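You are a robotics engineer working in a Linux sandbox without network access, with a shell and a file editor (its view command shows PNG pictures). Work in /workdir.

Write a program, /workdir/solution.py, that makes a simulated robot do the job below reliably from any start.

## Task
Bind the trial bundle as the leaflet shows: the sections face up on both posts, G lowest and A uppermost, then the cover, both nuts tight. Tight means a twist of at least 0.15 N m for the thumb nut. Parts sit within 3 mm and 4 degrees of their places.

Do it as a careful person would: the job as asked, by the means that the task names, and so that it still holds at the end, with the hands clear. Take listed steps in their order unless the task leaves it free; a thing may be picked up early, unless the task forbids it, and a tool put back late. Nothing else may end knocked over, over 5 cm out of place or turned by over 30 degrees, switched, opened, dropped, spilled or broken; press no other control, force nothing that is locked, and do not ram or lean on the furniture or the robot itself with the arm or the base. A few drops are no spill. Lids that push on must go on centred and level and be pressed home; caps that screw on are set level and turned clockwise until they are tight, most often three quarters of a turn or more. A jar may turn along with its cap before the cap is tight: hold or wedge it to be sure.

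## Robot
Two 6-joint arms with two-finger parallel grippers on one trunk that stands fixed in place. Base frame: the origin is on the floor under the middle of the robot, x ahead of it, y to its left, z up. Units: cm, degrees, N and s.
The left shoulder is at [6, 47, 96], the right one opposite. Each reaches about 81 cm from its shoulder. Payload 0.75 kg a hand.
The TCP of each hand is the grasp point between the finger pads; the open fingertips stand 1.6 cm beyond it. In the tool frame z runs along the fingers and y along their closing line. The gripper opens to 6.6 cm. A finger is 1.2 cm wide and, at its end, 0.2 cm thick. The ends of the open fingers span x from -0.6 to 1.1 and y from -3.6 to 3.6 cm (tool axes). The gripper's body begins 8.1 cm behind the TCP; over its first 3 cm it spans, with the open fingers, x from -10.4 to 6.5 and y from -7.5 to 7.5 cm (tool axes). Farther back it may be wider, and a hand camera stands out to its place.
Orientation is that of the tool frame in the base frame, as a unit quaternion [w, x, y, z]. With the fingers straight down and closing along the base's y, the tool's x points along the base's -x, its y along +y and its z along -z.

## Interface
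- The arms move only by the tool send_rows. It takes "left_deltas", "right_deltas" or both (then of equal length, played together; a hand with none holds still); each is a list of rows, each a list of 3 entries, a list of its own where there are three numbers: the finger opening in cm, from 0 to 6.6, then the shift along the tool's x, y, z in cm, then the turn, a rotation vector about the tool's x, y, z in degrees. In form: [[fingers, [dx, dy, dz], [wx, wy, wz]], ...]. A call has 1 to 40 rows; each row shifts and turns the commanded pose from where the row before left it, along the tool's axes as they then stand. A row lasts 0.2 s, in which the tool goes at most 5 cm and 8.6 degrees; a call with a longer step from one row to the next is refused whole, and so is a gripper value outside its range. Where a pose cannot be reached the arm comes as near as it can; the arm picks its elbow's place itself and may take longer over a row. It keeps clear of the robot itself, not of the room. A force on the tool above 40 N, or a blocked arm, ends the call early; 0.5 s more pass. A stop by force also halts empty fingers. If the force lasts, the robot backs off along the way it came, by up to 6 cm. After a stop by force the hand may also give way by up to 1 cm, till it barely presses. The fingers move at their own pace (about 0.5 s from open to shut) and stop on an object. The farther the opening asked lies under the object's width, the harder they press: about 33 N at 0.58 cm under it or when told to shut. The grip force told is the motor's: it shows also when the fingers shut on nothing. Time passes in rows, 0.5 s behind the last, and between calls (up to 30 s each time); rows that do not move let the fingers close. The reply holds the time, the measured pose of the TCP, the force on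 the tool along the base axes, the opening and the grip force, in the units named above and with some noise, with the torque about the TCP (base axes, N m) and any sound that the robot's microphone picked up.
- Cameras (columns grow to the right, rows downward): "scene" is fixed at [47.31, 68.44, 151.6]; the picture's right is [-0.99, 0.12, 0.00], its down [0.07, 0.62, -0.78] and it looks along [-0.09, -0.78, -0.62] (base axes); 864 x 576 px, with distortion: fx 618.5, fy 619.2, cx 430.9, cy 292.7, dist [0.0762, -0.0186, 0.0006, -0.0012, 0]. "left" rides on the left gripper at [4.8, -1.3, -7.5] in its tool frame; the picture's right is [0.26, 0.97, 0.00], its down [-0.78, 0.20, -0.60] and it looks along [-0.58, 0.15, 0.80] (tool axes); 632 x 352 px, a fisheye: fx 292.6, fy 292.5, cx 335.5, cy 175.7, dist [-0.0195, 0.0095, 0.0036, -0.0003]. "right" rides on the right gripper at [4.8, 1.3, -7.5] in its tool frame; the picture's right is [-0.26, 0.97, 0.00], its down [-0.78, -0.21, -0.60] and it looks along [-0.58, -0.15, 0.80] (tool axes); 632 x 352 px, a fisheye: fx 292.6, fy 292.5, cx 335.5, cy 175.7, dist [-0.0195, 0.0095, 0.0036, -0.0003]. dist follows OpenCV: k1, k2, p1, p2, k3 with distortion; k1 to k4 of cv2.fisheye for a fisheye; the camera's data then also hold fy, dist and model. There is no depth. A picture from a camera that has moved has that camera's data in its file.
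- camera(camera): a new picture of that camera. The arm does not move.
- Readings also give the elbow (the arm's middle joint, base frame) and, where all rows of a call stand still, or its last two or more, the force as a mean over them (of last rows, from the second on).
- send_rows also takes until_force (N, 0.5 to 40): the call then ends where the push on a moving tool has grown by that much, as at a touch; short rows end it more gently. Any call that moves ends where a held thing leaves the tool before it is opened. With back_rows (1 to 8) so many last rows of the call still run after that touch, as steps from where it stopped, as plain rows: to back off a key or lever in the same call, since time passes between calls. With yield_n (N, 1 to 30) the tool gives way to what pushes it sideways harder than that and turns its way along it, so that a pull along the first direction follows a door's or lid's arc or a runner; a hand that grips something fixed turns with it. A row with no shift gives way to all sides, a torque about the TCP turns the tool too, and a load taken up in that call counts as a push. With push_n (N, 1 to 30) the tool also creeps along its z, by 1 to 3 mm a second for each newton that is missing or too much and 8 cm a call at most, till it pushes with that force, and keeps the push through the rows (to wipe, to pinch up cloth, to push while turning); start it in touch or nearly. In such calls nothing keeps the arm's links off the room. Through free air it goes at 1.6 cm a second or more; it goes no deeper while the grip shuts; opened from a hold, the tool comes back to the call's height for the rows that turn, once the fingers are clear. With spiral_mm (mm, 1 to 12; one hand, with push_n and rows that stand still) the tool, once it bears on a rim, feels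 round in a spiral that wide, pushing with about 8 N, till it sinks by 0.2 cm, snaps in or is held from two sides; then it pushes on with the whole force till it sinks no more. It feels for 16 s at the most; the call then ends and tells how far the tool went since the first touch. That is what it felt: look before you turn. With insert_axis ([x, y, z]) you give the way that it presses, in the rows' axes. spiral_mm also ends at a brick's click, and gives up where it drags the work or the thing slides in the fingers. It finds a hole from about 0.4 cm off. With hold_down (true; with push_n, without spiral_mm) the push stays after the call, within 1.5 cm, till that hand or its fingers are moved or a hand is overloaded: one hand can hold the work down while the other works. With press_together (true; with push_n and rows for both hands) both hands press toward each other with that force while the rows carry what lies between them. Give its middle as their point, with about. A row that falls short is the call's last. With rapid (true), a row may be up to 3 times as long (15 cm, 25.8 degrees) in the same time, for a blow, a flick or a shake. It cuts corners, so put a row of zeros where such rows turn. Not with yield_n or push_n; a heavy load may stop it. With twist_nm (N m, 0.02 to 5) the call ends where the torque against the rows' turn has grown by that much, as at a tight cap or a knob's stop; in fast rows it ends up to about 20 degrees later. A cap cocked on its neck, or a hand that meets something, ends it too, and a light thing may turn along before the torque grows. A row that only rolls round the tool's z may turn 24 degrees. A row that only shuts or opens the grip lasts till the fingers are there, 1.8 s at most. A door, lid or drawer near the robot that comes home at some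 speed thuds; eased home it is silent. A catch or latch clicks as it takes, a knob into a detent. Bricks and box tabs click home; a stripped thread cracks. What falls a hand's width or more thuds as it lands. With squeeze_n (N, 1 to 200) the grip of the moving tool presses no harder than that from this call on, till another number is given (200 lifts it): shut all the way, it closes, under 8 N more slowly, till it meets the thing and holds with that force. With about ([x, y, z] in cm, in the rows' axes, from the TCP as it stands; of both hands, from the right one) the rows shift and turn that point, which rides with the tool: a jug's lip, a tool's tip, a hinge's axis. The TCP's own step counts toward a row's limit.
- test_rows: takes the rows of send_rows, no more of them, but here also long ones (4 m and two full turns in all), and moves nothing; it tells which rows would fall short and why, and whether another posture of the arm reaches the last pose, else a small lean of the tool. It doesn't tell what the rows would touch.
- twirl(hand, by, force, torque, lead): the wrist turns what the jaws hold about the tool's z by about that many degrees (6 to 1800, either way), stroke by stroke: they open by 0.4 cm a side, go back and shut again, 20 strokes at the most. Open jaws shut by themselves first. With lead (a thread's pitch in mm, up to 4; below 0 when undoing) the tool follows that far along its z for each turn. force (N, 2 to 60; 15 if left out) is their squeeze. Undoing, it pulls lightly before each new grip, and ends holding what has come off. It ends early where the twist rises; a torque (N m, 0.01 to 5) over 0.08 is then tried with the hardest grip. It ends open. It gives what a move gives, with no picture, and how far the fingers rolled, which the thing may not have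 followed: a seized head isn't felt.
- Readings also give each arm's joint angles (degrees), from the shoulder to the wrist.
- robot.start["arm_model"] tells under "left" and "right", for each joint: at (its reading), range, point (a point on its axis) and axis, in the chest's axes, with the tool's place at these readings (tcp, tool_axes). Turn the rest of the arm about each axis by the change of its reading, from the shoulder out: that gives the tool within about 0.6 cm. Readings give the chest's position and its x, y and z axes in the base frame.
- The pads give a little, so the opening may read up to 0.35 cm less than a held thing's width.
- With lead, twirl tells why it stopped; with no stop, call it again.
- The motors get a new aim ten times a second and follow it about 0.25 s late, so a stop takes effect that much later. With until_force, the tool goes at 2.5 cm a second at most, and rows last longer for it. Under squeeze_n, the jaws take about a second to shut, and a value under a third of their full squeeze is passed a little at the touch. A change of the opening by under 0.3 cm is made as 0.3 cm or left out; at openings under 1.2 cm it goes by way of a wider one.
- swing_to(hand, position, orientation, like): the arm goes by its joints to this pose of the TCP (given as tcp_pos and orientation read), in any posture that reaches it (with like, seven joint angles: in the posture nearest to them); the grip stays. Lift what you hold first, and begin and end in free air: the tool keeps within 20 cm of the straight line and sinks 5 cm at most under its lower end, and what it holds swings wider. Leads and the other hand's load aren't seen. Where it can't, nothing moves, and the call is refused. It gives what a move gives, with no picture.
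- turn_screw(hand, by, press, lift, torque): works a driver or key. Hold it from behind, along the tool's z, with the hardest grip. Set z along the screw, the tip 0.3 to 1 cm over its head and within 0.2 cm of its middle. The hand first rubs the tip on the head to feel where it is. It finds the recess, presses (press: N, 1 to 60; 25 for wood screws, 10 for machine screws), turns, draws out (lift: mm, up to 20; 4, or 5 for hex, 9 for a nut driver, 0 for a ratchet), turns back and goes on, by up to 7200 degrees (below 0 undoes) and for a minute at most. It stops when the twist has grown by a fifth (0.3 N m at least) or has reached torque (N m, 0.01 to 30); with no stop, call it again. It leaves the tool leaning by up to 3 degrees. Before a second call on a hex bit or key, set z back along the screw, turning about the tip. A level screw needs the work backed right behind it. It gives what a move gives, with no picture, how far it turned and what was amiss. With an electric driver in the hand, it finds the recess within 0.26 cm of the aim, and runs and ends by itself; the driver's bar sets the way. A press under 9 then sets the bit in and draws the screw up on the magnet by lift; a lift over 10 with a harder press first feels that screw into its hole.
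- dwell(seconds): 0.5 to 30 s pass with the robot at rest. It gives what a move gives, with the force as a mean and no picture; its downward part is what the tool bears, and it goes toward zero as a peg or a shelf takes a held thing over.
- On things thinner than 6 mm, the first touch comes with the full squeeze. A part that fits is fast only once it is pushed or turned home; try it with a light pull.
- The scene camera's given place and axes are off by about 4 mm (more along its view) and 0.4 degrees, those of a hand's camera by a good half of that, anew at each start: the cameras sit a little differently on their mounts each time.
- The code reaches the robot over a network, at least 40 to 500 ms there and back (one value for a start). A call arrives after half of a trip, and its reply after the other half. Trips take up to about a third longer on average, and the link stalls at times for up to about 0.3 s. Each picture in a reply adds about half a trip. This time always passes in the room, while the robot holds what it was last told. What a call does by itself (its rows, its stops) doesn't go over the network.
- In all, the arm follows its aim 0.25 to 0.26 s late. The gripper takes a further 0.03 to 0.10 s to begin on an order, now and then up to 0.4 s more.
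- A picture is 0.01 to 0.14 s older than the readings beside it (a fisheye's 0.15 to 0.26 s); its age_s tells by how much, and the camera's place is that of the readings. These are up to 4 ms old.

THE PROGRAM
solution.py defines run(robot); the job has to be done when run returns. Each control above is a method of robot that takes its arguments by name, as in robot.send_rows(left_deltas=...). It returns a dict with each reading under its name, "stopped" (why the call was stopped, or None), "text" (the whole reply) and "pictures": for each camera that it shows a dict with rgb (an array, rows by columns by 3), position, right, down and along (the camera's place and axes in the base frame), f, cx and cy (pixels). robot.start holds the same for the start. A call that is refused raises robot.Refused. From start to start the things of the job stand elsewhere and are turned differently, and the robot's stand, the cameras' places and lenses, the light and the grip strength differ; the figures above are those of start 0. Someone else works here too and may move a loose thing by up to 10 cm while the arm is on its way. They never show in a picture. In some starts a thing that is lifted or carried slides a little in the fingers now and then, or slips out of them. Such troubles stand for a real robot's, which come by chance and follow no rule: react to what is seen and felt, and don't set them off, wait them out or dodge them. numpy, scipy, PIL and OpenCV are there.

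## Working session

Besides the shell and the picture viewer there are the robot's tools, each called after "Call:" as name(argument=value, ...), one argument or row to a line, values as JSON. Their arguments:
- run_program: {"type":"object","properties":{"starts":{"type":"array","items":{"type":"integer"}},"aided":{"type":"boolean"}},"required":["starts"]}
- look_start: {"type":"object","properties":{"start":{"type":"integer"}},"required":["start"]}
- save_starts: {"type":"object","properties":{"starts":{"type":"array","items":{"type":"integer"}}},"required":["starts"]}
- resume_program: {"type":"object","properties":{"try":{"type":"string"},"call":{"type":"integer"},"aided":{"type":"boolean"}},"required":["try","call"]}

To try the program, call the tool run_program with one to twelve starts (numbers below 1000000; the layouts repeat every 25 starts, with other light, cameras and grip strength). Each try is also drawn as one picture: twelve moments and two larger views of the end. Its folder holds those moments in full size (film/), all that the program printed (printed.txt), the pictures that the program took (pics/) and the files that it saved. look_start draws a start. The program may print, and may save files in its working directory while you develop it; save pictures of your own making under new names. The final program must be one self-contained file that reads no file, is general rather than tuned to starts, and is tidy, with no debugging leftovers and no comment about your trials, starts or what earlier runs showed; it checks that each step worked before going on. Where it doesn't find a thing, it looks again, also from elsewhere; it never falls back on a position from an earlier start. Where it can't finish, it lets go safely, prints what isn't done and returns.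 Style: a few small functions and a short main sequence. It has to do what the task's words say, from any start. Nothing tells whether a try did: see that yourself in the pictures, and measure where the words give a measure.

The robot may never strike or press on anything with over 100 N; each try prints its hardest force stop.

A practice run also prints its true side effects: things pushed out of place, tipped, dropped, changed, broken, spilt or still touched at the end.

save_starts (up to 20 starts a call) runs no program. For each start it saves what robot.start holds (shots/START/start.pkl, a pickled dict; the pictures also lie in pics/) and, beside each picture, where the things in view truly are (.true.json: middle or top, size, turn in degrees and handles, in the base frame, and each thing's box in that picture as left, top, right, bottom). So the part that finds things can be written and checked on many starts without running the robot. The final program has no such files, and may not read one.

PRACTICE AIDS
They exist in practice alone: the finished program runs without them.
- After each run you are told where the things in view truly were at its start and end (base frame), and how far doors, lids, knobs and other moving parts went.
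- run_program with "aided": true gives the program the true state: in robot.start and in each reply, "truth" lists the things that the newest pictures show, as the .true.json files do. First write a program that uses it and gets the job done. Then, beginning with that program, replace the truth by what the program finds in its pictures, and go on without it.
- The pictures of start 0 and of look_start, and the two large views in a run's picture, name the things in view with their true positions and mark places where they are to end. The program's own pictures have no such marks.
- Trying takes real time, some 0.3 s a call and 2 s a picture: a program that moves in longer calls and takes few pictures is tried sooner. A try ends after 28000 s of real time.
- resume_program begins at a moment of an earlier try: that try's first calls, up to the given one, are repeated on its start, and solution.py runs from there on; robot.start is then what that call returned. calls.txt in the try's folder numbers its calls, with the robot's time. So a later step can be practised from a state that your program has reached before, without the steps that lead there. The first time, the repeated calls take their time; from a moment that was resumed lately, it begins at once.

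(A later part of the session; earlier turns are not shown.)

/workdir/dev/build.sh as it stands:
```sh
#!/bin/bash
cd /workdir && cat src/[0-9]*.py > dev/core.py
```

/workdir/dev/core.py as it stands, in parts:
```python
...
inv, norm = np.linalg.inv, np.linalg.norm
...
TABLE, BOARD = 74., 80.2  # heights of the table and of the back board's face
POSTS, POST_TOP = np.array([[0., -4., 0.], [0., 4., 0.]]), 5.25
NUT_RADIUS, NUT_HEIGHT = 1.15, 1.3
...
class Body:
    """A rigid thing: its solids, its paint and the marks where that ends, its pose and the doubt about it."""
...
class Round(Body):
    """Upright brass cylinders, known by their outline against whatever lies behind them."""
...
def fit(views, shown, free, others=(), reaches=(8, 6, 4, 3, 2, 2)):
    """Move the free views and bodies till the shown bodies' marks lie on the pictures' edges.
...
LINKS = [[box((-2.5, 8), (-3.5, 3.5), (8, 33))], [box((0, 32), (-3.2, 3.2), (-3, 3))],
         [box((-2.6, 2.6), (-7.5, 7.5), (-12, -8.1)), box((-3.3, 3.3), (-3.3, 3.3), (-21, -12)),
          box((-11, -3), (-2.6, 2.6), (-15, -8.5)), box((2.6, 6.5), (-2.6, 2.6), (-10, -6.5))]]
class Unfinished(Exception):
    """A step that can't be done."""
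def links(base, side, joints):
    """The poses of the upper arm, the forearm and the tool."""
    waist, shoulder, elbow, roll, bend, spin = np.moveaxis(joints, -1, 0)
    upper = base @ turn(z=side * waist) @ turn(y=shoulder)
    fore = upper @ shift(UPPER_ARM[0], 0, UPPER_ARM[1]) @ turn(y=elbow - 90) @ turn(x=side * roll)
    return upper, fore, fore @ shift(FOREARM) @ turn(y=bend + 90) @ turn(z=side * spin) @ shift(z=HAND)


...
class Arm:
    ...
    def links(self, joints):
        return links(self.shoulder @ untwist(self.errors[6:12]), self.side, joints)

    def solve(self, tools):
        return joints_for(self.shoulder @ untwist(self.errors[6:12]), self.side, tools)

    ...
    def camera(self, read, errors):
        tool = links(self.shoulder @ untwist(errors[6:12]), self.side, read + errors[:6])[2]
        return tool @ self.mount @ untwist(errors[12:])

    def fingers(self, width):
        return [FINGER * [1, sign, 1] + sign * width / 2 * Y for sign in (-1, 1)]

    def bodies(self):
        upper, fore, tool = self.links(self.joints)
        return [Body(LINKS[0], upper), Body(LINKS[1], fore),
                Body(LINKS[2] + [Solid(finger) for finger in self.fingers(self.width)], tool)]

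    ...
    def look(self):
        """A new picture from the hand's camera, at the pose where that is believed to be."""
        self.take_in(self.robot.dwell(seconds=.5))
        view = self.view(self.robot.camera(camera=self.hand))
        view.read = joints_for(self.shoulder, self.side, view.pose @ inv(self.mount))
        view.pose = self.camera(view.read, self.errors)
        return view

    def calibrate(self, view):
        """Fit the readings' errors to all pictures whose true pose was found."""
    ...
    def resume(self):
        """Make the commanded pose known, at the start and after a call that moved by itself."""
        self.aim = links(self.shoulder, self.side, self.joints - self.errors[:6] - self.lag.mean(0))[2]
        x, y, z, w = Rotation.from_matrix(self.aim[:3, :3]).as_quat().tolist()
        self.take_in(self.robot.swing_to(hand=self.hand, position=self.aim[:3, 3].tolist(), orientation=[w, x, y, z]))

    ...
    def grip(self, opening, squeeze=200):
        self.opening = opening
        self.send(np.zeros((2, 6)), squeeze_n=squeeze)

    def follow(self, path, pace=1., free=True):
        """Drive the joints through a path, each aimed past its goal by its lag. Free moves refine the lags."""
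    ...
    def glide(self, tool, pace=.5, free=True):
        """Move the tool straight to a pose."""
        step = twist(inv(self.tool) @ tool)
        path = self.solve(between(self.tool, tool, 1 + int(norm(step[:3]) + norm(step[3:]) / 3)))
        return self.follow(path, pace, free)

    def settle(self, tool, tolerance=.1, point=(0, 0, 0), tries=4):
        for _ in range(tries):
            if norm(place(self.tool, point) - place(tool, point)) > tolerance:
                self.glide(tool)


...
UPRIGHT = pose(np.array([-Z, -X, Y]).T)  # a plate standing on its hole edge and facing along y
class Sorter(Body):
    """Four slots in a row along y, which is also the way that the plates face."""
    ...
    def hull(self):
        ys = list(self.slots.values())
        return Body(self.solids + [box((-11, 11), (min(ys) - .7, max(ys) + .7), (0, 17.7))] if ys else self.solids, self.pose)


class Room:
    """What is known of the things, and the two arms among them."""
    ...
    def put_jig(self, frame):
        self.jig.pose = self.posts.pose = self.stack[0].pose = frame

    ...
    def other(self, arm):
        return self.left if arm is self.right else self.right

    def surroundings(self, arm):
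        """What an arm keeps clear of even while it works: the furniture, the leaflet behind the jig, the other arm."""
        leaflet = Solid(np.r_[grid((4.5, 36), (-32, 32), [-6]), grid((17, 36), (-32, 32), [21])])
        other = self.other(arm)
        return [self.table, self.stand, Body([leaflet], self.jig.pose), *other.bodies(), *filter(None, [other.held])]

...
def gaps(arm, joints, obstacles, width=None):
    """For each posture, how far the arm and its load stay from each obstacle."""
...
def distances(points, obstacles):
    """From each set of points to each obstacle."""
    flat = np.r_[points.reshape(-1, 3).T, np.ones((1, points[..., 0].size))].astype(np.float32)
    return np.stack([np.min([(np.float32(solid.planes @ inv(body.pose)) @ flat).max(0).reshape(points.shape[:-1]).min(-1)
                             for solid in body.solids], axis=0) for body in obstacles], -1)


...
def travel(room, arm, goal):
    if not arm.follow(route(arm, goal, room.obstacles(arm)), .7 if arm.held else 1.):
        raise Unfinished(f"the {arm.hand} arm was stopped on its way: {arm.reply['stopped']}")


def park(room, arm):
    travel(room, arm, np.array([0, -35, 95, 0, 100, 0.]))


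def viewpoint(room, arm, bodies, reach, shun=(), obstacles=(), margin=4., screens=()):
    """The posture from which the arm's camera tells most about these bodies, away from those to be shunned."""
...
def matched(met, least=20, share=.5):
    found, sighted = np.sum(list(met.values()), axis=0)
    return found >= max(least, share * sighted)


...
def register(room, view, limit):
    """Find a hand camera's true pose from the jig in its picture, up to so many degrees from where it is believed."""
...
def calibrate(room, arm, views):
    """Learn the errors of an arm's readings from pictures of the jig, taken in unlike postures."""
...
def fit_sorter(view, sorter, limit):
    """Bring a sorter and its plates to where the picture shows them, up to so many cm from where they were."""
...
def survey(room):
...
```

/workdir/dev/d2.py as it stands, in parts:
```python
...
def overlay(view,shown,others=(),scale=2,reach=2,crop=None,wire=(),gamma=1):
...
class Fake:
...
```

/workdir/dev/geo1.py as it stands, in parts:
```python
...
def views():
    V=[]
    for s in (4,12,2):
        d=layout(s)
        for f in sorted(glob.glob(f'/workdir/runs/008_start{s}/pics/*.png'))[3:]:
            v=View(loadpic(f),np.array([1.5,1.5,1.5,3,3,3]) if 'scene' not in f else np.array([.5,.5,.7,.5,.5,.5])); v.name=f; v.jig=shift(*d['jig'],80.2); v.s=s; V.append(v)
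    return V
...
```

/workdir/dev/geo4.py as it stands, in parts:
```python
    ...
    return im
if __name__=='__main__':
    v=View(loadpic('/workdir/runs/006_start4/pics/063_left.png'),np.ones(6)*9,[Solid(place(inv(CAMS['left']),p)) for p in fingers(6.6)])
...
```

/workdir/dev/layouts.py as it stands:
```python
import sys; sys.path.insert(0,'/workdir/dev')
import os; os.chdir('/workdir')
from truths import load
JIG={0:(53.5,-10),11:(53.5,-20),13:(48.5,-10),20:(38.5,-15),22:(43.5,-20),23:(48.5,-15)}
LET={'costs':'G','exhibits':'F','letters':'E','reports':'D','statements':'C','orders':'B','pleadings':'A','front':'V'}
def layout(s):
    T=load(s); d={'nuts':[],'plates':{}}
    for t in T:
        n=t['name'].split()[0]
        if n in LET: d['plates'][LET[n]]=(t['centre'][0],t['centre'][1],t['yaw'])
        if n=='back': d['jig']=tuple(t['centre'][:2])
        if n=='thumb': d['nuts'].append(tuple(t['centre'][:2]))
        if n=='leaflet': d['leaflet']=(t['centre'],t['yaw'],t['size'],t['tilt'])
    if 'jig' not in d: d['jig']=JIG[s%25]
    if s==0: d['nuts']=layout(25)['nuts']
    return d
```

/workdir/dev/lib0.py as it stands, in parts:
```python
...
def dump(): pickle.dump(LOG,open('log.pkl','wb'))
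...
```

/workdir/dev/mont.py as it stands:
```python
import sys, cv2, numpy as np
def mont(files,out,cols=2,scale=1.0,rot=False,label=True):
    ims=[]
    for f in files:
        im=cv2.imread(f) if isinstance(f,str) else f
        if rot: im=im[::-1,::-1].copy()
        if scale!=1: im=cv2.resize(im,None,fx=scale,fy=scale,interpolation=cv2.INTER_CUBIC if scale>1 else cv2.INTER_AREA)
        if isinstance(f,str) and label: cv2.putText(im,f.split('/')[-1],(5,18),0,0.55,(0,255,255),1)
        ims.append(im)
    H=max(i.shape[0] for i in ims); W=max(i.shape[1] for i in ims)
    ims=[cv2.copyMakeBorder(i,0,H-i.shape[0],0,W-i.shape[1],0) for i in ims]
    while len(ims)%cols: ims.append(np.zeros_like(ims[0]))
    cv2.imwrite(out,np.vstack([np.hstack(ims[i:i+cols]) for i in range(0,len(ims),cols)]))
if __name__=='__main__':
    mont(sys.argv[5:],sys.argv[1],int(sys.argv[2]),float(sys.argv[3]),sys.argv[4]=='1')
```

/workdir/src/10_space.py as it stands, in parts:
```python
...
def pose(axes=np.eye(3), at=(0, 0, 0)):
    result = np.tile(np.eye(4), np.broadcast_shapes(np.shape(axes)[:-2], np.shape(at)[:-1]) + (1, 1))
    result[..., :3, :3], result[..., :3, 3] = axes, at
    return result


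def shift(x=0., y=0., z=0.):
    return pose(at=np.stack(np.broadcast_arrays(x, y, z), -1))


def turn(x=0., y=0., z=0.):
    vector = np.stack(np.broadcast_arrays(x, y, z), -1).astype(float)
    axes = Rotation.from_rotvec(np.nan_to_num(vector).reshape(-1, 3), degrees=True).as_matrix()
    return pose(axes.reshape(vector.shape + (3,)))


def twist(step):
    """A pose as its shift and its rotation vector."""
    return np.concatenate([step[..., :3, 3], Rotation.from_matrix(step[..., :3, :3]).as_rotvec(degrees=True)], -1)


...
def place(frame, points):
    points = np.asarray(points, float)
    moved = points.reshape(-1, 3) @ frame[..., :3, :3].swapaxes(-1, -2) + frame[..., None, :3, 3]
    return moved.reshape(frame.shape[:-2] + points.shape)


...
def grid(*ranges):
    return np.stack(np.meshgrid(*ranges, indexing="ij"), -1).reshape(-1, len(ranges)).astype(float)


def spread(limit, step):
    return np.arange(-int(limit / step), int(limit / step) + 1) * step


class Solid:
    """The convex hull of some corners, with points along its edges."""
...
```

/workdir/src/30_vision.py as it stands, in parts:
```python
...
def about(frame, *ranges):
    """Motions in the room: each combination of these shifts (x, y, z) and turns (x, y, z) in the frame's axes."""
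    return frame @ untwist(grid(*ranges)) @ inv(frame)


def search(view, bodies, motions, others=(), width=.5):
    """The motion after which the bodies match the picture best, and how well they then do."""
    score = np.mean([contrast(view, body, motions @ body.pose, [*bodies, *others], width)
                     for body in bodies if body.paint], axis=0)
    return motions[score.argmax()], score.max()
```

```bash
cd /workdir; cat > src/70_plates.py <<'E'
# ---------------------------------------------------------------- the sections and the cover

FLAT = pose(np.array([Y, Z, X]).T)  # the tool on a plate: fingers toward the holes, pads on its faces
LET_GO = 1.3  # the fingers open this much wider than a plate to leave it


def grasps(plate):
    """Poses of the tool on the plate's tab edge, and for each its offset from the middle and its slant."""
    offset, slant, flip = grid(spread(9, 1.5), spread(60, 10), (0, 180)).T
    keep = abs(slant + 4 * offset) <= 50
    tools = shift(plate.front + 1.3, offset, -plate.thickness / 2) @ turn(z=slant) @ FLAT @ turn(z=flip)
    return tools[keep], offset[keep], slant[keep]


def on_posts(room, plate, height, pitch):
    """A plate's pose with its holes round the posts' axes, its underside there at a height over the back board."""
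    return room.jig.pose @ shift(z=height + plate.thickness / 2) @ turn(y=pitch) @ shift(z=plate.thickness / 2)


def releases(room, plate, tools):
    """For each grasp: the plate's pose at which the right hand can leave it on the posts, and what that costs."""
    arm, costs, poses = room.right, [], []
    obstacles = [*room.surroundings(arm)[:2], *(sorter.hull() for sorter in room.sorters), *room.nuts]
    for drop in np.arange(2.6, 7.5, .6):
        pitch = min(np.degrees(np.arctan2(drop - .2, -plate.front)), 4 + 2.6 / plate.thickness)
        height = room.height + drop + plate.front * np.sin(np.radians(pitch))
        if height + plate.thickness < POST_TOP - .4:
            poses.append(on_posts(room, plate, height, pitch))
            joints = arm.solve(poses[-1] @ tools @ shift(z=[[0], [-4.5]]))
            strain = arm.strain(joints).max(0) + arm.strain(arm.solve(on_posts(room, plate, POST_TOP + 3, 3) @ tools))
            clear = gaps(arm, joints, obstacles, 2).min(-1).reshape(2, -1).min(0) > .9
            costs.append(np.where(clear, drop + 2 * strain, np.inf))
    return np.array(poses)[np.argmin(costs, 0)], np.min(costs, 0)


def extractions(room, arm, plate, tools):
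    """For each grasp: the plate's pose once that arm has drawn it out of its sorter, and what that costs."""
    slide, swing = grid(spread(15, 3), spread(30, 10)).T
    ends = plate.pose @ shift(-17.5 - 11 * abs(np.sin(np.radians(swing))), slide) @ turn(z=swing)
    costs = arm.strain(arm.solve(ends[:, None] @ tools)) + (abs(slide) / 10 + abs(swing) / 15)[:, None]
    joints = arm.solve(plate.pose @ shift([[0], [-6]]) @ tools)
    others = [other for sorter in room.sorters for other in (sorter, *sorter.slots) if other is not plate]
    clear = gaps(arm, joints[0], [*room.surroundings(arm)[:2], *others], 3.4).min(-1) > .4
    return ends[costs.argmin(0)], np.where(clear, costs.min(0) + arm.strain(joints).max(0), np.inf)


def hands_apart(arm, tool, tools):
    """How far a hand at each of these poses, or on its way there, stays from one that holds at the given pose."""
    first = Body(LINKS[2] + [Solid(finger) for finger in arm.fingers(3)], tool)
    second = np.concatenate([solid.points for solid in LINKS[2] + [Solid(finger) for finger in arm.fingers(4)]])
    return distances(place(tools, second), [first])[:, 0]


def plan_pick(room, plate):
    """Which arm takes the plate out, by which grasp and to where. The right one lays it, after a handover if need be."""
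    tools, offset, slant = grasps(plate)
    laying = releases(room, plate, tools)[1] + abs(offset) / 3 + abs(slant) / 40
    ends, costs = extractions(room, room.right, plate, tools)
    if np.min(costs + laying) < np.min(laying) + 3:
        best = np.argmin(costs + laying)
        return room.right, tools[best], ends[best]
    ends, costs = extractions(room, room.left, plate, tools)
    for i in np.flatnonzero(np.isfinite(costs)):
        costs[i] += abs(offset[i]) / 6 + np.where(hands_apart(room.left, tools[i], tools) > 2, laying, np.inf).min()
    if np.isinf(costs.min()):
        raise Unfinished(f"no arm can bring {plate.name} to the posts")
    return room.left, tools[costs.argmin()], ends[costs.argmin()]


def refind(room, sorter):
    """Look at a sorter from the front, wherever it has gone."""
    tried, arm = [], room.right
    park(room, room.left)
    for _ in range(3):
        tried.append(viewpoint(room, arm, list(sorter.slots), (36, 48), tried, margin=8))
        travel(room, arm, tried[-1])
        if matched(fit_sorter(arm.look(), sorter, 11), 50):
            return
    raise Unfinished("a sorter is no longer in sight")


def clasp(arm, plate):
    """Shut the fingers on a plate; tell whether they hold one of its thickness."""
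    arm.grip(0)
    if -.25 < arm.width - plate.thickness < .15 and arm.width > .03:
        arm.held, arm.in_hand = plate, inv(arm.tool) @ plate.pose
    return arm.held is plate


def take_out(room, plate):
    """Draw a plate out of its sorter; give the arm that holds it."""
    sorter = next(sorter for sorter in room.sorters if plate in sorter.slots)
    for attempt in range(3):
        arm, tool, end = plan_pick(room, plate)
        end, before = inv(plate.pose) @ end, plate.pose
        park(room, room.other(arm))
        arm.grip(4.6)
        travel(room, arm, arm.solve(plate.pose @ shift(-6) @ tool))
        met = fit_sorter(arm.look(), sorter, 1)
        print("hover", plate.name, arm.hand, [m for m in met.values()], twist(inv(before) @ plate.pose))
        if matched(met, 25, .45):
            arm.grip(3.4)
            arm.glide(plate.pose @ shift(-3.5) @ tool)
            arm.glide(plate.pose @ tool)
            arm.settle(plate.pose @ tool, .15)
            if clasp(arm, plate):
                break
            arm.grip(3.4)
            arm.glide(shift(z=6) @ arm.tool)
        refind(room, sorter)
    else:
        raise Unfinished(f"{plate.name} can't be taken")
    del sorter.slots[plate]
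    start = plate.pose
    arm.glide(start @ shift(-5.5) @ tool, .35, False)
    arm.glide(start @ end @ tool, .5)
    return arm


def see_held(view, arm, others, limit):
    """Find in a picture how a plate lies in the hand, up to so many cm from what is believed."""
    plate, tool = arm.held, arm.tool
    pivot = pose(plate.pose[:3, :3], tool[:3, 3])
    if limit > 1:
        motions = about(pivot, *[spread(limit, .5)] * 2, spread(1, 1), spread(4, 4), spread(4, 4), spread(5 * limit, 2.5))
        plate.pose = search(view, [plate], motions, others)[0] @ plate.pose
    plate.doubt = np.array([1, 1, 1, 3, 3, 3])
    met = fit([view], [plate], [plate], others, (10, 10, 8, 6, 4, 3, 2, 2))
    print("held", plate.name, met[plate], twist(inv(tool @ arm.in_hand) @ plate.pose))
    if matched(met, 50):
        arm.in_hand = inv(tool) @ plate.pose
    plate.pose = tool @ arm.in_hand
    return matched(met, 50)


def taking_grasp(room, plate):
    tools, offset, slant = grasps(plate)
    costs = releases(room, plate, tools)[1] + abs(offset) / 3 + abs(slant) / 40
    return tools, np.where(hands_apart(room.left, inv(room.left.in_hand), tools) > 1.5, costs, np.inf)


def meeting(room, plate):
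    """A posture of the left arm that offers its plate where the right one can take it."""
    left, right, random = room.left, room.right, np.random.default_rng(0)
    tools, costs = taking_grasp(room, plate)
    x, y, z, yaw, swing, lean = random.uniform([22, -22, 104, -180, -50, -20], [48, 22, 120, 180, 50, 20], (8000, 6)).T
    poses = shift(x, y, z) @ turn(z=yaw) @ UPRIGHT @ turn(z=swing) @ turn(y=lean) @ shift(-plate.front)
    giving = left.solve(poses @ inv(left.in_hand))
    taking = right.solve(poses @ tools[costs.argmin()] @ shift(z=[[0], [-6]]))
    costs = (left.strain(giving) + right.strain(taking).sum(0) + norm(giving - left.joints, axis=1) / 200
             + abs(lean) / 60 + abs(taking[0, :, 3]) / 300)
    for i in np.argsort(costs)[:min(60, np.isfinite(costs).sum())]:
        giver = [Body(solids, frame) for solids, frame in zip(LINKS, left.links(giving[i]))]
        if gaps(left, giving[i], room.obstacles(left)).min() > 2 and gaps(right, taking[:, i], giver).min() > 1.5:
            return giving[i]
    raise Unfinished(f"no place to hand {plate.name} over")


def hand_over(room, plate):
    left, right, tried = room.left, room.right, []
    travel(room, left, meeting(room, plate))
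    right.grip(6.6)
    for _ in range(3):
        tried.append(viewpoint(room, right, [plate], (22, 32), tried, screens=left.bodies()))
        travel(room, right, tried[-1])
        if see_held(right.look(), left, left.bodies(), 3):
            break
    else:
        raise Unfinished(f"{plate.name} is not in the left hand")
    tools, costs = taking_grasp(room, plate)
    costs += 2 * right.strain(right.solve(plate.pose @ tools @ shift(z=[[0], [-6]]))).max(0)
    tool = plate.pose @ tools[costs.argmin()]
    right.grip(4)
    travel(room, right, right.solve(tool @ shift(z=-6)))
    right.glide(tool)
    right.settle(tool, .15)
    if not clasp(right, plate):
        raise Unfinished(f"the right hand missed {plate.name}")
    left.held = None
    left.grip(3)
    left.glide(left.tool @ shift(z=-6))
    left.grip(6.6)


def watch_posts(room, plate):
    """Bring the left camera to where it sees the jig and a plate over the posts; give its picture, registered."""
    left, right, tried = room.left, room.right, []
    ghost = copy(plate)
    ghost.pose = on_posts(room, plate, POST_TOP + 1, 3)
    hand = [Body(solids, frame) for solids, frame in zip(LINKS, right.links(right.solve(ghost.pose @ inv(right.in_hand))))]
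    left.grip(6.6)
    for _ in range(3):
        tried.append(viewpoint(room, left, [ghost, room.posts], (20, 34), tried, [ghost, *hand], 6, hand))
        travel(room, left, tried[-1])
        view = left.look()
        if register(room, view, 3):
            left.calibrate(view)
            return view
    raise Unfinished("the left camera doesn't find the jig")


def look_again(arm, first):
    """A new picture from a camera that hasn't been moved since the first one was registered."""
    view = arm.look()
    view.pose = first.pose @ inv(arm.camera(first.read, arm.errors)) @ view.pose
    return view


def thread(room, plate):
    """Guide the plate's holes onto the posts by sight, lower it and leave it there."""
    arm, first = room.right, watch_posts(room, plate)

    def holes(limit):
        if not see_held(look_again(room.left, first), arm, arm.bodies(), limit):
            raise Unfinished(f"{plate.name} is not in the right hand")
        found = place(inv(room.jig.pose) @ plate.pose, POSTS - plate.thickness * Z) - POSTS - POST_TOP * Z
        print("holes", found.ravel())
        return found

    def bring(height, free=True):
        arm.glide(on_posts(room, plate, POST_TOP + height, 3) @ inv(arm.in_hand), .25, free)

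    travel(room, arm, arm.solve(shift(-2) @ on_posts(room, plate, POST_TOP + 3, 3) @ inv(arm.in_hand)))
    holes(3)
    for attempt in range(8):
        bring(.5)
        arm.settle(on_posts(room, plate, POST_TOP + .5, 3) @ inv(arm.in_hand), .1, arm.in_hand[:3, 3])
        if norm(holes(1)[:, :2], axis=1).max() > .3:
            continue
        bring(-.9, False)
        if holes(1)[:, 2].max() < -.45:
            break
    else:
        raise Unfinished(f"{plate.name} doesn't go onto the posts")
    held, arm.held = arm.held, None
    end = releases(room, plate, inv(arm.in_hand)[None])[0][0]
    arm.glide(end @ inv(arm.in_hand), .25, False)
    arm.held = held
    holes(1)
    arm.held = None
    arm.grip(plate.thickness + LET_GO)
    arm.glide(arm.tool @ shift(z=-4.5), .3, False)
    plate.pose = on_posts(room, plate, room.height, 0)
    plate.doubt = np.array([.3, .3, .5, 2, 2, 2])
    view = look_again(room.left, first)
    met = fit([view], [plate], [plate], arm.bodies(), (10, 10, 8, 6, 4, 3, 2, 2))
    print("lies", met[plate], twist(inv(on_posts(room, plate, room.height, 0)) @ plate.pose))
    room.stack.append(plate)


def lay(room, plate):
    if take_out(room, plate) is room.left:
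        hand_over(room, plate)
    thread(room, plate)


E
cat > dev/rig.py <<'E'
"""dev harness: checkpoints, timing, view log"""
from d2 import *
import time, os, traceback
class Spy:
    """counts calls so that checkpoints can be resumed"""
    def __init__(s,robot): s._r=robot; s.n=0; s.start=robot.start; s.Refused=robot.Refused; s.truth=robot.start.get('truth')
    def __getattr__(s,k):
        f=getattr(s._r,k)
        def g(**kw):
            s.n+=1; r=f(**kw)
            if r.get('truth'): s.truth=r['truth']
            if r.get('stopped'): print('  STOP',s.n,k,r['stopped'])
            return r
        return g
def save(room,tag):
    r=room.robot; room.robot=room.left.robot=room.right.robot=None
    pickle.dump((room,r.n,r.start),open(f'ck_{tag}.pkl','wb')); room.robot=room.left.robot=room.right.robot=r
    print(f'== {tag} at call {r.n} cpu {time.process_time():.0f}')
def load(robot,path):
    room,n,start=pickle.load(open('/workdir/'+path,'rb')); r=Spy(robot); r.n=n; r.start=start; room.robot=room.left.robot=room.right.robot=r; return room
_fit=core.fit
def logged(views,shown,free,others=(),reaches=(8,6,4,3,2,2)):
    met=_fit(views,shown,free,others,reaches); logged.n+=1
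    cv2.imwrite(f'fit{logged.n:03d}_{sys._getframe(1).f_code.co_name}.jpg',overlay(views[0],shown,others,scale=1.5 if views[0].fingers else 1),[cv2.IMWRITE_JPEG_QUALITY,88])
    return met
logged.n=0; core.fit=logged
E
dev/build.sh
cat > solution.py <<'E'
import sys; sys.path.insert(0,'/workdir/dev')
from rig import *
def run(robot):
    room=Room(Spy(robot))
    try:
        survey(room); print(room.jig.pose[:3,3],room.left.errors,room.right.errors,sep='\n'); save(room,'survey')
        for plate in room.plates[:2]:
            lay(room,plate); save(room,plate.name[-1])
    except Exception: traceback.print_exc(file=sys.stdout)
E
cat > dev/t3.py <<'E'
from d2 import *
from layouts import layout
import time
def setup(s):
    r=Fake(s); room=Room(r); L=layout(s); room.put_jig(shift(L['jig'][0]+6.2,L['jig'][1],BOARD)); room.unseen=[]
    by={('V' if p.name=='cover' else p.name[-1]):p for p in room.plates}
    for ks in('EAGC','VDBF'):
        c=np.mean([L['plates'][k] for k in ks],0); room.sorters.append(Sorter(shift(c[0],c[1],74)@turn(z=L['plates'][ks[0]][2]),[by[k] for k in ks]))
    for n in L['nuts']:
        b=Round(np.zeros((1,3)),NUT_RADIUS,0,NUT_HEIGHT); b.pose=shift(*n,TABLE); room.nuts.append(b)
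    for a in(room.left,room.right): a.told=a.links(np.array([0,-35,95,0,100,0.]))[2]
    return room
def sa(plate,tool): return f"({tool[1,3]:.1f},{np.degrees(np.arctan2(tool[1,2],tool[0,2])):.0f}{'f' if tool[2,1]<0 else ''})"
if __name__=='__main__':
  for s in range(25):
    room=setup(s); out=[]; t=time.time()
    for p in room.plates:
        so=[x for x in room.sorters if p in x.slots][0]
        try:
            arm,tool,end=plan_pick(room,p); o=arm.hand[0]+sa(p,tool); del so.slots[p]
            if arm is room.left:
                arm.held=p; arm.in_hand=inv(tool); arm.told=end@tool; p.pose=end; q=meeting(room,p); tools,costs=taking_grasp(room,p); tool=tools[costs.argmin()]; o+=sa(p,tool); arm.held=None; arm.told=arm.links(np.array([0,-35,95,0,100,0.]))[2]
            rel=inv(room.jig.pose)@releases(room,p,tool[None])[0][0]; o+=f"{place(rel,[p.front,0,-p.thickness])[2]-room.height:.0f}"
        except Unfinished as e: o='!!'+str(e); so.slots.pop(p,0); room.left.held=None
        out.append(o); room.stack.append(p)
    print(s,round(time.time()-t),' '.join(out))
E
python dev/t3.py
```

```text
0 4 !!no place to hand section G over r(0.0,-10)3 l(-7.5,60)(0.0,0f)3 r(0.0,0)3 r(-3.0,60f)3 r(0.0,0)3 !!no place to hand section A over r(0.0,0)3
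1 2 r(-1.5,40f)3 r(0.0,0)3 !!no place to hand section E over r(0.0,0)3 r(0.0,10f)3 r(0.0,0)3 r(0.0,50f)3 r(0.0,0)3
2 5 !!no place to hand section G over r(0.0,0)3 !!no place to hand section E over r(0.0,0)3 !!no place to hand section C over r(0.0,0)3 !!no place to hand section A over r(0.0,0)3
3 4 l(-7.5,60)(0.0,0f)3 r(-1.5,0)3 !!no place to hand section E over r(0.0,0)3 !!no place to hand section C over r(0.0,0)3 !!no place to hand section A over r(0.0,0)3
4 3 r(-1.5,20f)4 r(0.0,0)4 !!no place to hand section E over r(0.0,0)3 r(0.0,20f)3 r(0.0,0)3 !!no place to hand section A over r(0.0,0)3
5 2 r(-1.5,40f)3 r(0.0,0)3 !!no place to hand section E over r(0.0,0)3 r(0.0,50f)3 r(0.0,0)3 r(0.0,50f)3 r(0.0,0)3
6 2 r(0.0,40f)3 r(0.0,0)3 !!no place to hand section E over r(0.0,0)3 r(0.0,10f)3 r(0.0,0)3 r(0.0,50f)3 r(0.0,0)3
7 2 l(-7.5,60)(0.0,0f)4 r(0.0,0)4 l(-7.5,60)(0.0,0f)4 r(0.0,0)3 r(0.0,50f)3 r(0.0,0)3 !!no place to hand section A over r(0.0,0)3
8 4 l(-7.5,60)(0.0,0f)3 r(-1.5,0)3 !!no place to hand section E over r(0.0,0)3 !!no place to hand section C over r(0.0,0)3 !!no place to hand section A over r(0.0,0)3
9 3 l(-7.5,60)(0.0,0f)3 r(0.0,0)3 l(-7.5,60)(0.0,0f)3 r(0.0,0)3 r(0.0,50f)3 r(0.0,0)3 !!no place to hand section A over r(0.0,0)3
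10 4 l(-7.5,60)(0.0,0f)4 r(0.0,0)4 l(-7.5,60)(0.0,0f)4 r(0.0,0)3 !!no place to hand section C over r(0.0,0)3 !!no place to hand section A over r(0.0,0)3
11 4 !!no place to hand section G over r(0.0,-10)3 l(-7.5,60)(0.0,0f)3 r(0.0,-20)3 r(0.0,50)3 r(0.0,-10)3 !!no place to hand section A over r(0.0,-20)3
12 3 l(4.5,10f)(-3.0,60f)5 !!no arm can bring section F to the posts l(3.0,0f)(-3.0,60)4 !!no arm can bring section D to the posts r(-3.0,60f)3 !!no arm can bring section B to the posts l(3.0,0f)(-3.0,60)3 r(0.0,0)4
13 3 l(-7.5,60)(0.0,0f)3 r(0.0,0)4 l(3.0,0f)(-3.0,60)3 r(0.0,0)3 !!no place to hand section C over r(0.0,0)3 l(-7.5,60)(0.0,0f)3 r(0.0,0)3
14 3 l(-7.5,60)(0.0,0f)4 r(0.0,0)4 !!no place to hand section E over r(0.0,0)3 !!no place to hand section C over r(0.0,0)3 !!no place to hand section A over r(0.0,0)3
15 4 !!no place to hand section G over r(0.0,0)4 !!no place to hand section E over r(0.0,0)3 !!no place to hand section C over r(0.0,0)3 !!no place to hand section A over r(0.0,0)3
16 5 !!no place to hand section G over r(0.0,0)4 l(-7.5,60)(0.0,0f)4 r(0.0,0)3 !!no place to hand section C over r(0.0,0)3 !!no place to hand section A over r(0.0,0)3
17 5 l(-7.5,60)(0.0,0f)4 r(0.0,0)4 l(-7.5,60)(0.0,0f)4 r(0.0,0)3 !!no place to hand section C over r(0.0,0)3 !!no place to hand section A over r(0.0,0)3
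18 6 !!no place to hand section G over r(-1.5,0)3 !!no place to hand section E over r(0.0,0)3 !!no place to hand section C over r(0.0,0)3 !!no place to hand section A over r(0.0,0)3
19 5 !!no place to hand section G over r(0.0,0)3 l(-7.5,60)(0.0,0f)3 r(0.0,0)3 r(0.0,50)3 r(0.0,0)3 !!no place to hand section A over r(0.0,0)3
20 4 l(3.0,0f)(-3.0,60)5 !!no arm can bring section F to the posts l(3.0,0f)(-3.0,60)4 !!no arm can bring section D to the posts r(-3.0,60)3 !!no arm can bring section B to the posts l(3.0,0f)(-3.0,60)3 r(0.0,0)4
21 6 l(-7.5,60)(0.0,0f)4 r(0.0,0)4 l(-7.5,60)(0.0,0f)4 r(0.0,0)3 !!no place to hand section C over r(0.0,0)3 !!no place to hand section A over r(0.0,0)3
22 5 l(-7.5,60)(0.0,0f)4 r(0.0,0)4 l(-7.5,60)(0.0,0f)4 r(0.0,0)3 !!no place to hand section C over r(0.0,0)3 !!no place to hand section A over r(0.0,0)3
23 7 l(-7.5,60)(0.0,0f)3 r(-1.5,0)3 !!no place to hand section E over r(0.0,0)3 !!no place to hand section C over r(0.0,0)3 !!no place to hand section A over r(0.0,0)3
24 6 l(-7.5,60)(0.0,0f)4 r(0.0,0)4 l(-7.5,60)(0.0,0f)4 r(0.0,0)3 !!no place to hand section C over r(0.0,0)3 !!no place to hand section A over r(0.0,0)3
```

```bash
cd /workdir; cat > dev/t4.py <<'E'
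from t3 import *
room=setup(12); p=room.plates[1]; room.stack.append(room.plates[0]); arm=room.right
tools,off,sl=grasps(p); poses,c=releases(room,p,tools); e,ce=extractions(room,arm,p,tools)
print([(sa(p,t),round(float(a),1),round(float(b),1)) for t,a,b in zip(tools,c,ce) if np.isfinite(a)])
i=np.flatnonzero((off==0)&(sl==0))
for drop in(3,4,5,6):
    P=on_posts(room,p,.4+drop-2,8.3); q=arm.solve(P@tools[i]@shift(z=[[0],[-4.5]])).reshape(-1,6); print(drop,q,gaps(arm,q,[*room.surroundings(arm)[:2],*(s.hull() for s in room.sorters),*room.nuts],2))
room=setup(2); p=room.plates[0]; arm,tool,end=plan_pick(room,p); arm.held=p; arm.in_hand=inv(tool); print(sa(p,tool))
tools,costs=taking_grasp(room,p); print([(sa(p,t),round(float(a),1),round(float(b),1)) for t,a,b in zip(tools,costs,hands_apart(arm,tool,tools)) if a<6])
E
python dev/t4.py
```

```text
[('(-9.0,50f)', 9.1, inf), ('(-7.5,50f)', 9.2, inf), ('(-6.0,50f)', 9.7, inf), ('(-4.5,60f)', 6.7, inf), ('(-3.0,60f)', 6.6, inf)]
3 [[  78.11   39.86  122.88  -98.91   78.56 -107.23]
 [  78.11   39.86  122.88  -98.91   78.56   72.77]
 [  85.91   38.23  124.63  -91.44   80.87 -107.32]
 [  85.91   38.23  124.63  -91.44   80.87   72.68]] [[ 3.42 -0.51 13.25 10.15  7.03  6.84]
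 [ 3.42 -0.51  9.8  10.15  6.74  6.84]
 [ 4.07 -2.88 13.25 11.12  7.68  7.3 ]
 [ 4.07 -2.88 11.98 11.12  7.39  7.3 ]]
4 [[  78.11   37.94  123.48  -98.65   78.36 -108.57]
 [  78.11   37.94  123.48  -98.65   78.36   71.43]
 [  85.91   36.28  125.2   -91.22   80.84 -108.72]
 [  85.91   36.28  125.2   -91.22   80.84   71.28]] [[ 4.42  0.17 13.25 10.2   8.03  7.3 ]
 [ 4.42  0.17  9.8  10.2   7.74  7.3 ]
 [ 5.07 -2.88 13.25 11.03  8.68  7.3 ]
 [ 5.07 -2.88 11.98 11.03  8.39  7.3 ]]
5 [[  78.11   36.02  124.01  -98.36   78.15 -109.96]
 [  78.11   36.02  124.01  -98.36   78.15   70.04]
 [  85.91   34.34  125.7   -90.99   80.81 -110.18]
 [  85.91   34.34  125.7   -90.99   80.81   69.82]] [[ 5.42  1.17 13.25 10.27  8.3   7.3 ]
 [ 5.42  1.17  9.8  10.27  8.3   7.3 ]
 [ 6.07 -2.66 13.25 11.09  9.    7.3 ]
 [ 6.07 -2.66 11.98 11.09  8.7   7.3 ]]
6 [[  78.11   34.12  124.48  -98.06   77.95 -111.41]
 [  78.11   34.12  124.48  -98.06   77.95   68.59]
 [  85.91   32.41  126.13  -90.74   80.79 -111.69]
 [  85.91   32.41  126.13  -90.74   80.79   68.31]] [[ 6.42  1.57 13.25 10.34  8.3   7.3 ]
 [ 6.42  1.57  9.8  10.34  8.3   7.3 ]
 [ 7.07 -1.66 13.25 11.15  9.    7.3 ]
 [ 7.07 -1.66 11.98 11.15  8.7   7.3 ]]
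(-7.5,50f)
[('(-3.0,-20f)', 4.3, 1.5), ('(-1.5,-40)', 4.9, 2.1), ('(-1.5,-30f)', 4.2, 2.4), ('(-1.5,-20f)', 3.8, 2.7), ('(-1.5,-10f)', 3.5, 2.5), ('(-1.5,0f)', 3.3, 1.7), ('(0.0,-40)', 4.6, 3.2), ('(0.0,-30)', 3.8, 1.9), ('(0.0,-20f)', 3.4, 3.8), ('(0.0,-10f)', 3.0, 3.6), ('(0.0,0f)', 2.8, 2.6), ('(1.5,-40)', 5.3, 4.4), ('(1.5,-30)', 4.4, 3.1), ('(1.5,-20f)', 3.9, 5.0), ('(1.5,-10f)', 3.6, 4.8), ('(1.5,0f)', 3.3, 3.7), ('(1.5,10f)', 3.6, 2.4), ('(3.0,-30)', 5.0, 4.2), ('(3.0,-20)', 4.5, 2.6), ('(3.0,-20f)', 4.5, 6.1), ('(3.0,-10f)', 4.1, 5.9), ('(3.0,0f)', 3.8, 4.9), ('(3.0,10f)', 4.0, 3.5), ('(4.5,-30)', 5.7, 5.3), ('(4.5,-20)', 5.1, 3.7), ('(4.5,-10)', 4.6, 2.3), ('(4.5,-10f)', 4.6, 7.1), ('(4.5,0f)', 4.3, 6.0), ('(4.5,10f)', 4.5, 4.7), ('(4.5,20f)', 5.0, 2.1), ('(6.0,-20)', 5.6, 4.9), ('(6.0,-10)', 5.2, 3.3), ('(6.0,0)', 4.8, 2.1), ('(6.0,0f)', 4.8, 7.2), ('(6.0,10f)', 5.0, 5.8), ('(6.0,20f)', 5.5, 3.1), ('(7.5,-10)', 5.7, 4.3), ('(7.5,0)', 5.3, 3.1), ('(7.5,0f)', 5.3, 8.3), ('(7.5,10f)', 5.6, 6.7), ('(7.5,20)', 5.9, 1.5), ('(7.5,20f)', 5.9, 4.1), ('(9.0,0)', 5.9, 4.0)]
```

```bash
cd /workdir; cat > dev/t4.py <<'E'
from t3 import *
room=setup(2); plate=p=room.plates[0]; arm,tool,end=plan_pick(room,p); arm.held=p; arm.in_hand=inv(tool); print(sa(p,tool)); arm.told=end@tool
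left, right, random = room.left, room.right, np.random.default_rng(0)
tools, costs = taking_grasp(room, plate); print(sa(p,tools[costs.argmin()]))
S=random.uniform([22, -22, 104, -180, -50, -20], [48, 22, 120, 180, 50, 20], (8000, 6)); x, y, z, yaw, swing, lean = S.T
poses = shift(x, y, z) @ turn(z=yaw) @ UPRIGHT @ turn(z=swing) @ turn(y=lean) @ shift(-plate.front)
giving = left.solve(poses @ inv(left.in_hand))
taking = right.solve(poses @ tools[costs.argmin()] @ shift(z=[[0], [-6]]))
costs = (left.strain(giving) + right.strain(taking).sum(0) + norm(giving - left.joints, axis=1) / 200 + abs(lean) / 60 + abs(taking[0, :, 3]) / 300)
print(np.isfinite(costs).sum())
for i in np.argsort(costs)[:8]:
    giver = [Body(solids, frame) for solids, frame in zip(LINKS, left.links(giving[i]))]
    print(S[i].round(),giving[i].round(),taking[0,i].round(),gaps(left, giving[i], room.obstacles(left)).round(), gaps(right, taking[:, i], giver).min(0))
E
python dev/t4.py
```

```text
(-7.5,50f)
(0.0,0f)
320
[ 25.  -2. 104. 179.   5.   5.] [ 96.  31.  69. -54.  92.  97.] [69. 21. 67. -3. 85. 70.] [[15.  5. 32. 33. 34. 29.  9.  1. 21. 14. 19.]] [15.45  8.47  0.56]
[ 36.  -4. 107. 161.   8.  14.] [ 82.  22.  80. -61.  71.  76.] [57. 25. 57. -4. 83. 74.] [[18. 11. 23. 36. 36. 32. 10.  1. 23. 17. 19.]] [26.73  7.37  0.56]
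[ 32.  -6. 106. 147.   5.  10.] [ 82.  14.  92. -59.  54.  73.] [59. 20. 67. -5. 83. 92.] [[16.  8. 26. 32. 35. 28. 10.  3. 23. 15. 16.]] [33.56  7.33  0.56]
[ 29. -15. 105. 155.  28.   5.] [ 91.  40.  71. -86.  66. 103.] [ 67.   3.  95. -28.  79.  96.] [[13.  8. 28. 24. 27. 22. 11. 11. 14. 13. 13.]] [18.07  8.5   0.56]
[ 27. -12. 107. 161.   9.  -2.] [ 91.  32.  65. -59.  70.  88.] [62. 10. 78. -9. 92. 82.] [[17.  7. 31. 27. 29. 24. 12. 11. 16. 16. 16.]] [19.95  7.93  0.56]
[ 26.  -9. 106. 128. -28.   0.] [76. 20. 60. -9. 80. 24.] [ 51.   9.  85.  28.  80. 100.] [[14.  8. 39. 27. 32. 26. 15. 10. 17. 13. 16.]] [37.26  8.42  0.56]
[  37.   -4.  109. -174.   41.    3.] [ 83.  47.  62. -90.  91. 106.] [ 65.  19.  70. -35.  69.  64.] [[17. 12. 21. 30. 30. 26. 10.  3. 18. 16. 17.]] [13.69  8.44  0.56]
[  32.   -3.  112. -175.   38.    2.] [ 89.  39.  67. -86.  95. 104.] [ 71.  19.  62. -34.  82.  65.] [[20. 13. 27. 31. 32. 27. 13.  4. 19. 19. 19.]] [12.71  8.13  0.56]
```

```bash
cd /workdir; cp solution.py dev/sol_main.py; cat > solution.py <<'E'
import sys; sys.path.insert(0,'/workdir/dev')
from rig import *
import re
def run(robot):
    A=Arm(robot,'right'); A.resume(); A.glide(shift(z=8)@A.tool,1)
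    for flip in(0,180):
        T0=shift(36,-15,104)@turn(y=8)@FLAT@turn(z=flip); A.follow([A.solve(T0)])
        for psi,z in((0,85),(0,87),(30,85.5),(60,85.5),(60,84)):
            Ts=[A.aim]+[shift(x,-15,z)@turn(y=8)@turn(z=psi)@FLAT@turn(z=flip) for x in np.arange(38,24,-.5)]
            Ts=np.array(Ts); rows=[[1.8,s[:3].tolist(),s[3:].tolist()] for s in twist(inv(Ts[:-1])@Ts[1:])]
            t=robot.test_rows(right_deltas=rows)['text']; print(flip,psi,z,t[:330].replace('\n',' | '))
    T0=shift(30,-10,100)@turn(y=180); A.follow([A.solve(T0)])
    for tilt,yaw in((30,0),(45,0),(30,180),(45,180),(0,90)):
        Ts=np.array([A.aim]+[shift(x,-4,75.9)@turn(y=180+tilt)@turn(z=yaw*.9) for x in np.arange(30,14,-.5)]); rows=[[3.5,s[:3].tolist(),s[3:].tolist()] for s in twist(inv(Ts[:-1])@Ts[1:])]
        t=robot.test_rows(right_deltas=rows)['text']; print(tilt,yaw,t[:330].replace('\n',' | '))
    A.follow([A.solve(shift(30,-22,100)@turn(y=200)@turn(z=-60))]); A.look(); robot.camera(camera='scene')
E
```

```text
(no output)
```

Call:
run_program(
  starts=[12],
)

```text
start 12: the program ran to its end; ended at 37 s after 25 calls; force stops 0; side effects: none; picture: runs/010_start12/film.png
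truly, at the start (base frame, cm): costs section middle [43.0, 12.0, 83.5], turned -180.0 degrees; exhibits section middle [35.1, -39.5, 83.5], turned 25.0 degrees; letters section middle [43.0, 23.0, 83.5], turned -180.0 degrees; reports section middle [39.7, -49.5, 83.5], turned 25.0 degrees; statements section middle [43.1, 6.5, 83.5], turned -180.0 degrees; orders section middle [37.4, -44.5, 83.5], turned 25.0 degrees; pleadings section middle [43.0, 17.5, 83.5], turned -180.0 degrees; front cover middle [42.0, -54.5, 83.1], turned 25.0 degrees; thumb nut middle [26.7, -26.8, 74.6], turned 46.0 degrees; thumb nut middle [18.3, -4.2, 74.6], turned -104.0 degrees; back board middle [38.5, -15.0, 82.7], turned -90.0 degrees; paper sorter middle [43.0, 14.8, 76.5], turned -90.0 degrees; leaflet middle [69.0, -15.8, 87.3], turned -85.0 degrees
truly, at the end (base frame, cm): costs section middle [43.0, 12.0, 83.5], turned -180.0 degrees; exhibits section middle [35.1, -39.5, 83.5], turned 25.0 degrees; letters section middle [43.0, 23.0, 83.5], turned -180.0 degrees; reports section middle [39.7, -49.5, 83.5], turned 25.0 degrees; statements section middle [43.1, 6.5, 83.5], turned -180.0 degrees; orders section middle [37.4, -44.5, 83.5], turned 25.0 degrees; pleadings section middle [43.0, 17.5, 83.5], turned -180.0 degrees; front cover middle [42.0, -54.5, 83.1], turned 25.0 degrees; thumb nut middle [26.7, -26.8, 74.6], turned 46.0 degrees; thumb nut middle [18.3, -4.2, 74.6], turned -104.0 degrees; back board middle [38.5, -15.0, 82.7], turned -90.0 degrees; paper sorter middle [43.0, 14.8, 76.5], turned -90.0 degrees; paper sorter middle [38.6, -47.0, 76.5], turned -65.0 degrees; leaflet middle [69.0, -15.8, 87.3], turned -85.0 degrees
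's body; short by 0.6 cm and 0.0 degrees; no clear posture reaches the last pose from here)
180 0 87 right hand would fall short: row 21, 22, 23, 24, 25, 26, 27, 28 (row 21: the arm would meet the robot's body; short by 0.6 cm and 0.0 degrees; no clear posture reaches the last pose from here; it does with the tool turned by [-3.0, 21.0, -21.0] degrees about the base axes)
180 30 85.5 right hand would fall short: row 20, 21, 22, 23, 24, 25, 26, 27, 28 (row 20: the arm would meet the robot's body; short by 0.4 cm and 0.0 degrees; no clear posture reaches the last pose from here)
180 60 85.5 right hand would fall short: row 1, 2, 3, 4, 5, 6, 7, 8, 9, 10, 11, 12, 13, 14, 15, 16, 17, 18, 19, 20, 21, 22, 23, 24, 25, 26, 27, 28 (row 1: joint 4 at its end (1 is at the shoulder); short by 5.5 cm and 18.0 degrees; no clear posture reaches the last pose from here; it does with the tool turned by [-8.0, 5.0, 12.0] degrees ab
180 60 84 right hand would fall short: row 1, 2, 3, 4, 5, 6, 7, 8, 9, 10, 11, 12, 13, 14, 15, 16, 17, 18, 19, 20, 21, 22, 23, 24, 25, 26, 27, 28 (row 1: joint 4 at its end (1 is at the shoulder); short by 5.9 cm and 18.0 degrees; no clear posture reaches the last pose from here; it does with the tool turned by [-8.0, 5.0, 12.0] degrees ab
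30 0 right hand would fall short: row 25, 26, 27, 28, 29, 30, 31, 32 (row 25: the arm would meet the robot's body; short by 0.5 cm and 0.0 degrees; no clear posture reaches the last pose from here)
45 0 right hand would fall short: row 26, 27, 28, 29, 30, 31, 32 (row 26: the arm would meet the robot's body; short by 0.8 cm and 0.0 degrees; no clear posture reaches the last pose from here)
30 180 right hand would fall short: row 1, 2, 3, 4, 5, 6, 7, 8, 9, 10, 11, 12, 13, 14, 15, 16, 17, 18, 19, 20, 21, 22, 23, 24, 25, 26, 27, 28, 29, 30, 31, 32 (row 1: joint 6 at its end (1 is at the shoulder); short by 5.7 cm and 36.0 degrees; no clear posture reaches the last pose from here)
45 180 right hand would fall short: row 1, 2, 3, 4, 5, 6, 7, 8, 9, 10, 11, 12, 13, 14, 15, 16, 17, 18, 19, 20, 21, 22, 23, 24, 25, 26, 27, 28, 29, 30, 31, 32 (row 1: joint 6 at its end (1 is at the shoulder); short by 5.7 cm and 37.0 degrees; no clear posture reaches the last pose from here)
0 90 right hand would fall short: row 11, 12, 13, 14, 15, 16, 17, 18, 19, 20, 21, 22, 23, 24, 25, 26, 27, 28, 29, 30, 31, 32 (row 11: the arm would meet the robot's body; short by 0.5 cm and 0.0 degrees; no clear posture reaches the last pose from here)
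```

```bash
cd /workdir; sed -E 's/row ([0-9]+), [0-9, ]+/from \1 /' runs/010_start12/printed.txt | cut -c1-170; ls runs/010_start12/pics; python dev/mont.py view/a.png 2 1 0 runs/010_start12/pics/02*.png
```

```text
0 0 85 right hand would fall short: from 9 (row 9: the arm would meet the robot's body; short by 0.6 cm and 0.0 degrees; no clear posture reaches the last pose from here)
0 0 87 right hand would fall short: from 21 (row 21: the arm would meet the robot's body; short by 0.6 cm and 0.0 degrees; no clear posture reaches the last pose from her
0 30 85.5 right hand would fall short: from 20 (row 20: the arm would meet the robot's body; short by 0.3 cm and 0.0 degrees; no clear posture reaches the last pose from 
0 60 85.5 right hand would fall short: from 1 (row 1: joint 4 at its end (1 is at the shoulder); short by 5.7 cm and 17.0 degrees; no clear posture reaches the last pose 
0 60 84 right hand would fall short: from 1 (row 1: joint 4 at its end (1 is at the shoulder); short by 6.2 cm and 17.0 degrees; no clear posture reaches the last pose fr
180 0 85 right hand would fall short: from 9 (row 9: the arm would meet the robot's body; short by 0.6 cm and 0.0 degrees; no clear posture reaches the last pose from her
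180 0 87 right hand would fall short: from 21 (row 21: the arm would meet the robot's body; short by 0.6 cm and 0.0 degrees; no clear posture reaches the last pose from h
180 30 85.5 right hand would fall short: from 20 (row 20: the arm would meet the robot's body; short by 0.4 cm and 0.0 degrees; no clear posture reaches the last pose fro
180 60 85.5 right hand would fall short: from 1 (row 1: joint 4 at its end (1 is at the shoulder); short by 5.5 cm and 18.0 degrees; no clear posture reaches the last pos
180 60 84 right hand would fall short: from 1 (row 1: joint 4 at its end (1 is at the shoulder); short by 5.9 cm and 18.0 degrees; no clear posture reaches the last pose 
30 0 right hand would fall short: from 25 (row 25: the arm would meet the robot's body; short by 0.5 cm and 0.0 degrees; no clear posture reaches the last pose from here)
45 0 right hand would fall short: from 26 (row 26: the arm would meet the robot's body; short by 0.8 cm and 0.0 degrees; no clear posture reaches the last pose from here)
30 180 right hand would fall short: from 1 (row 1: joint 6 at its end (1 is at the shoulder); short by 5.7 cm and 36.0 degrees; no clear posture reaches the last pose fro
45 180 right hand would fall short: from 1 (row 1: joint 6 at its end (1 is at the shoulder); short by 5.7 cm and 37.0 degrees; no clear posture reaches the last pose fro
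0 90 right hand would fall short: from 11 (row 11: the arm would meet the robot's body; short by 0.5 cm and 0.0 degrees; no clear posture reaches the last pose from here)
000_left.json
000_left.png
000_right.json
000_right.png
000_scene.json
000_scene.png
028_right.json
028_right.png
029_scene.json
029_scene.png
```

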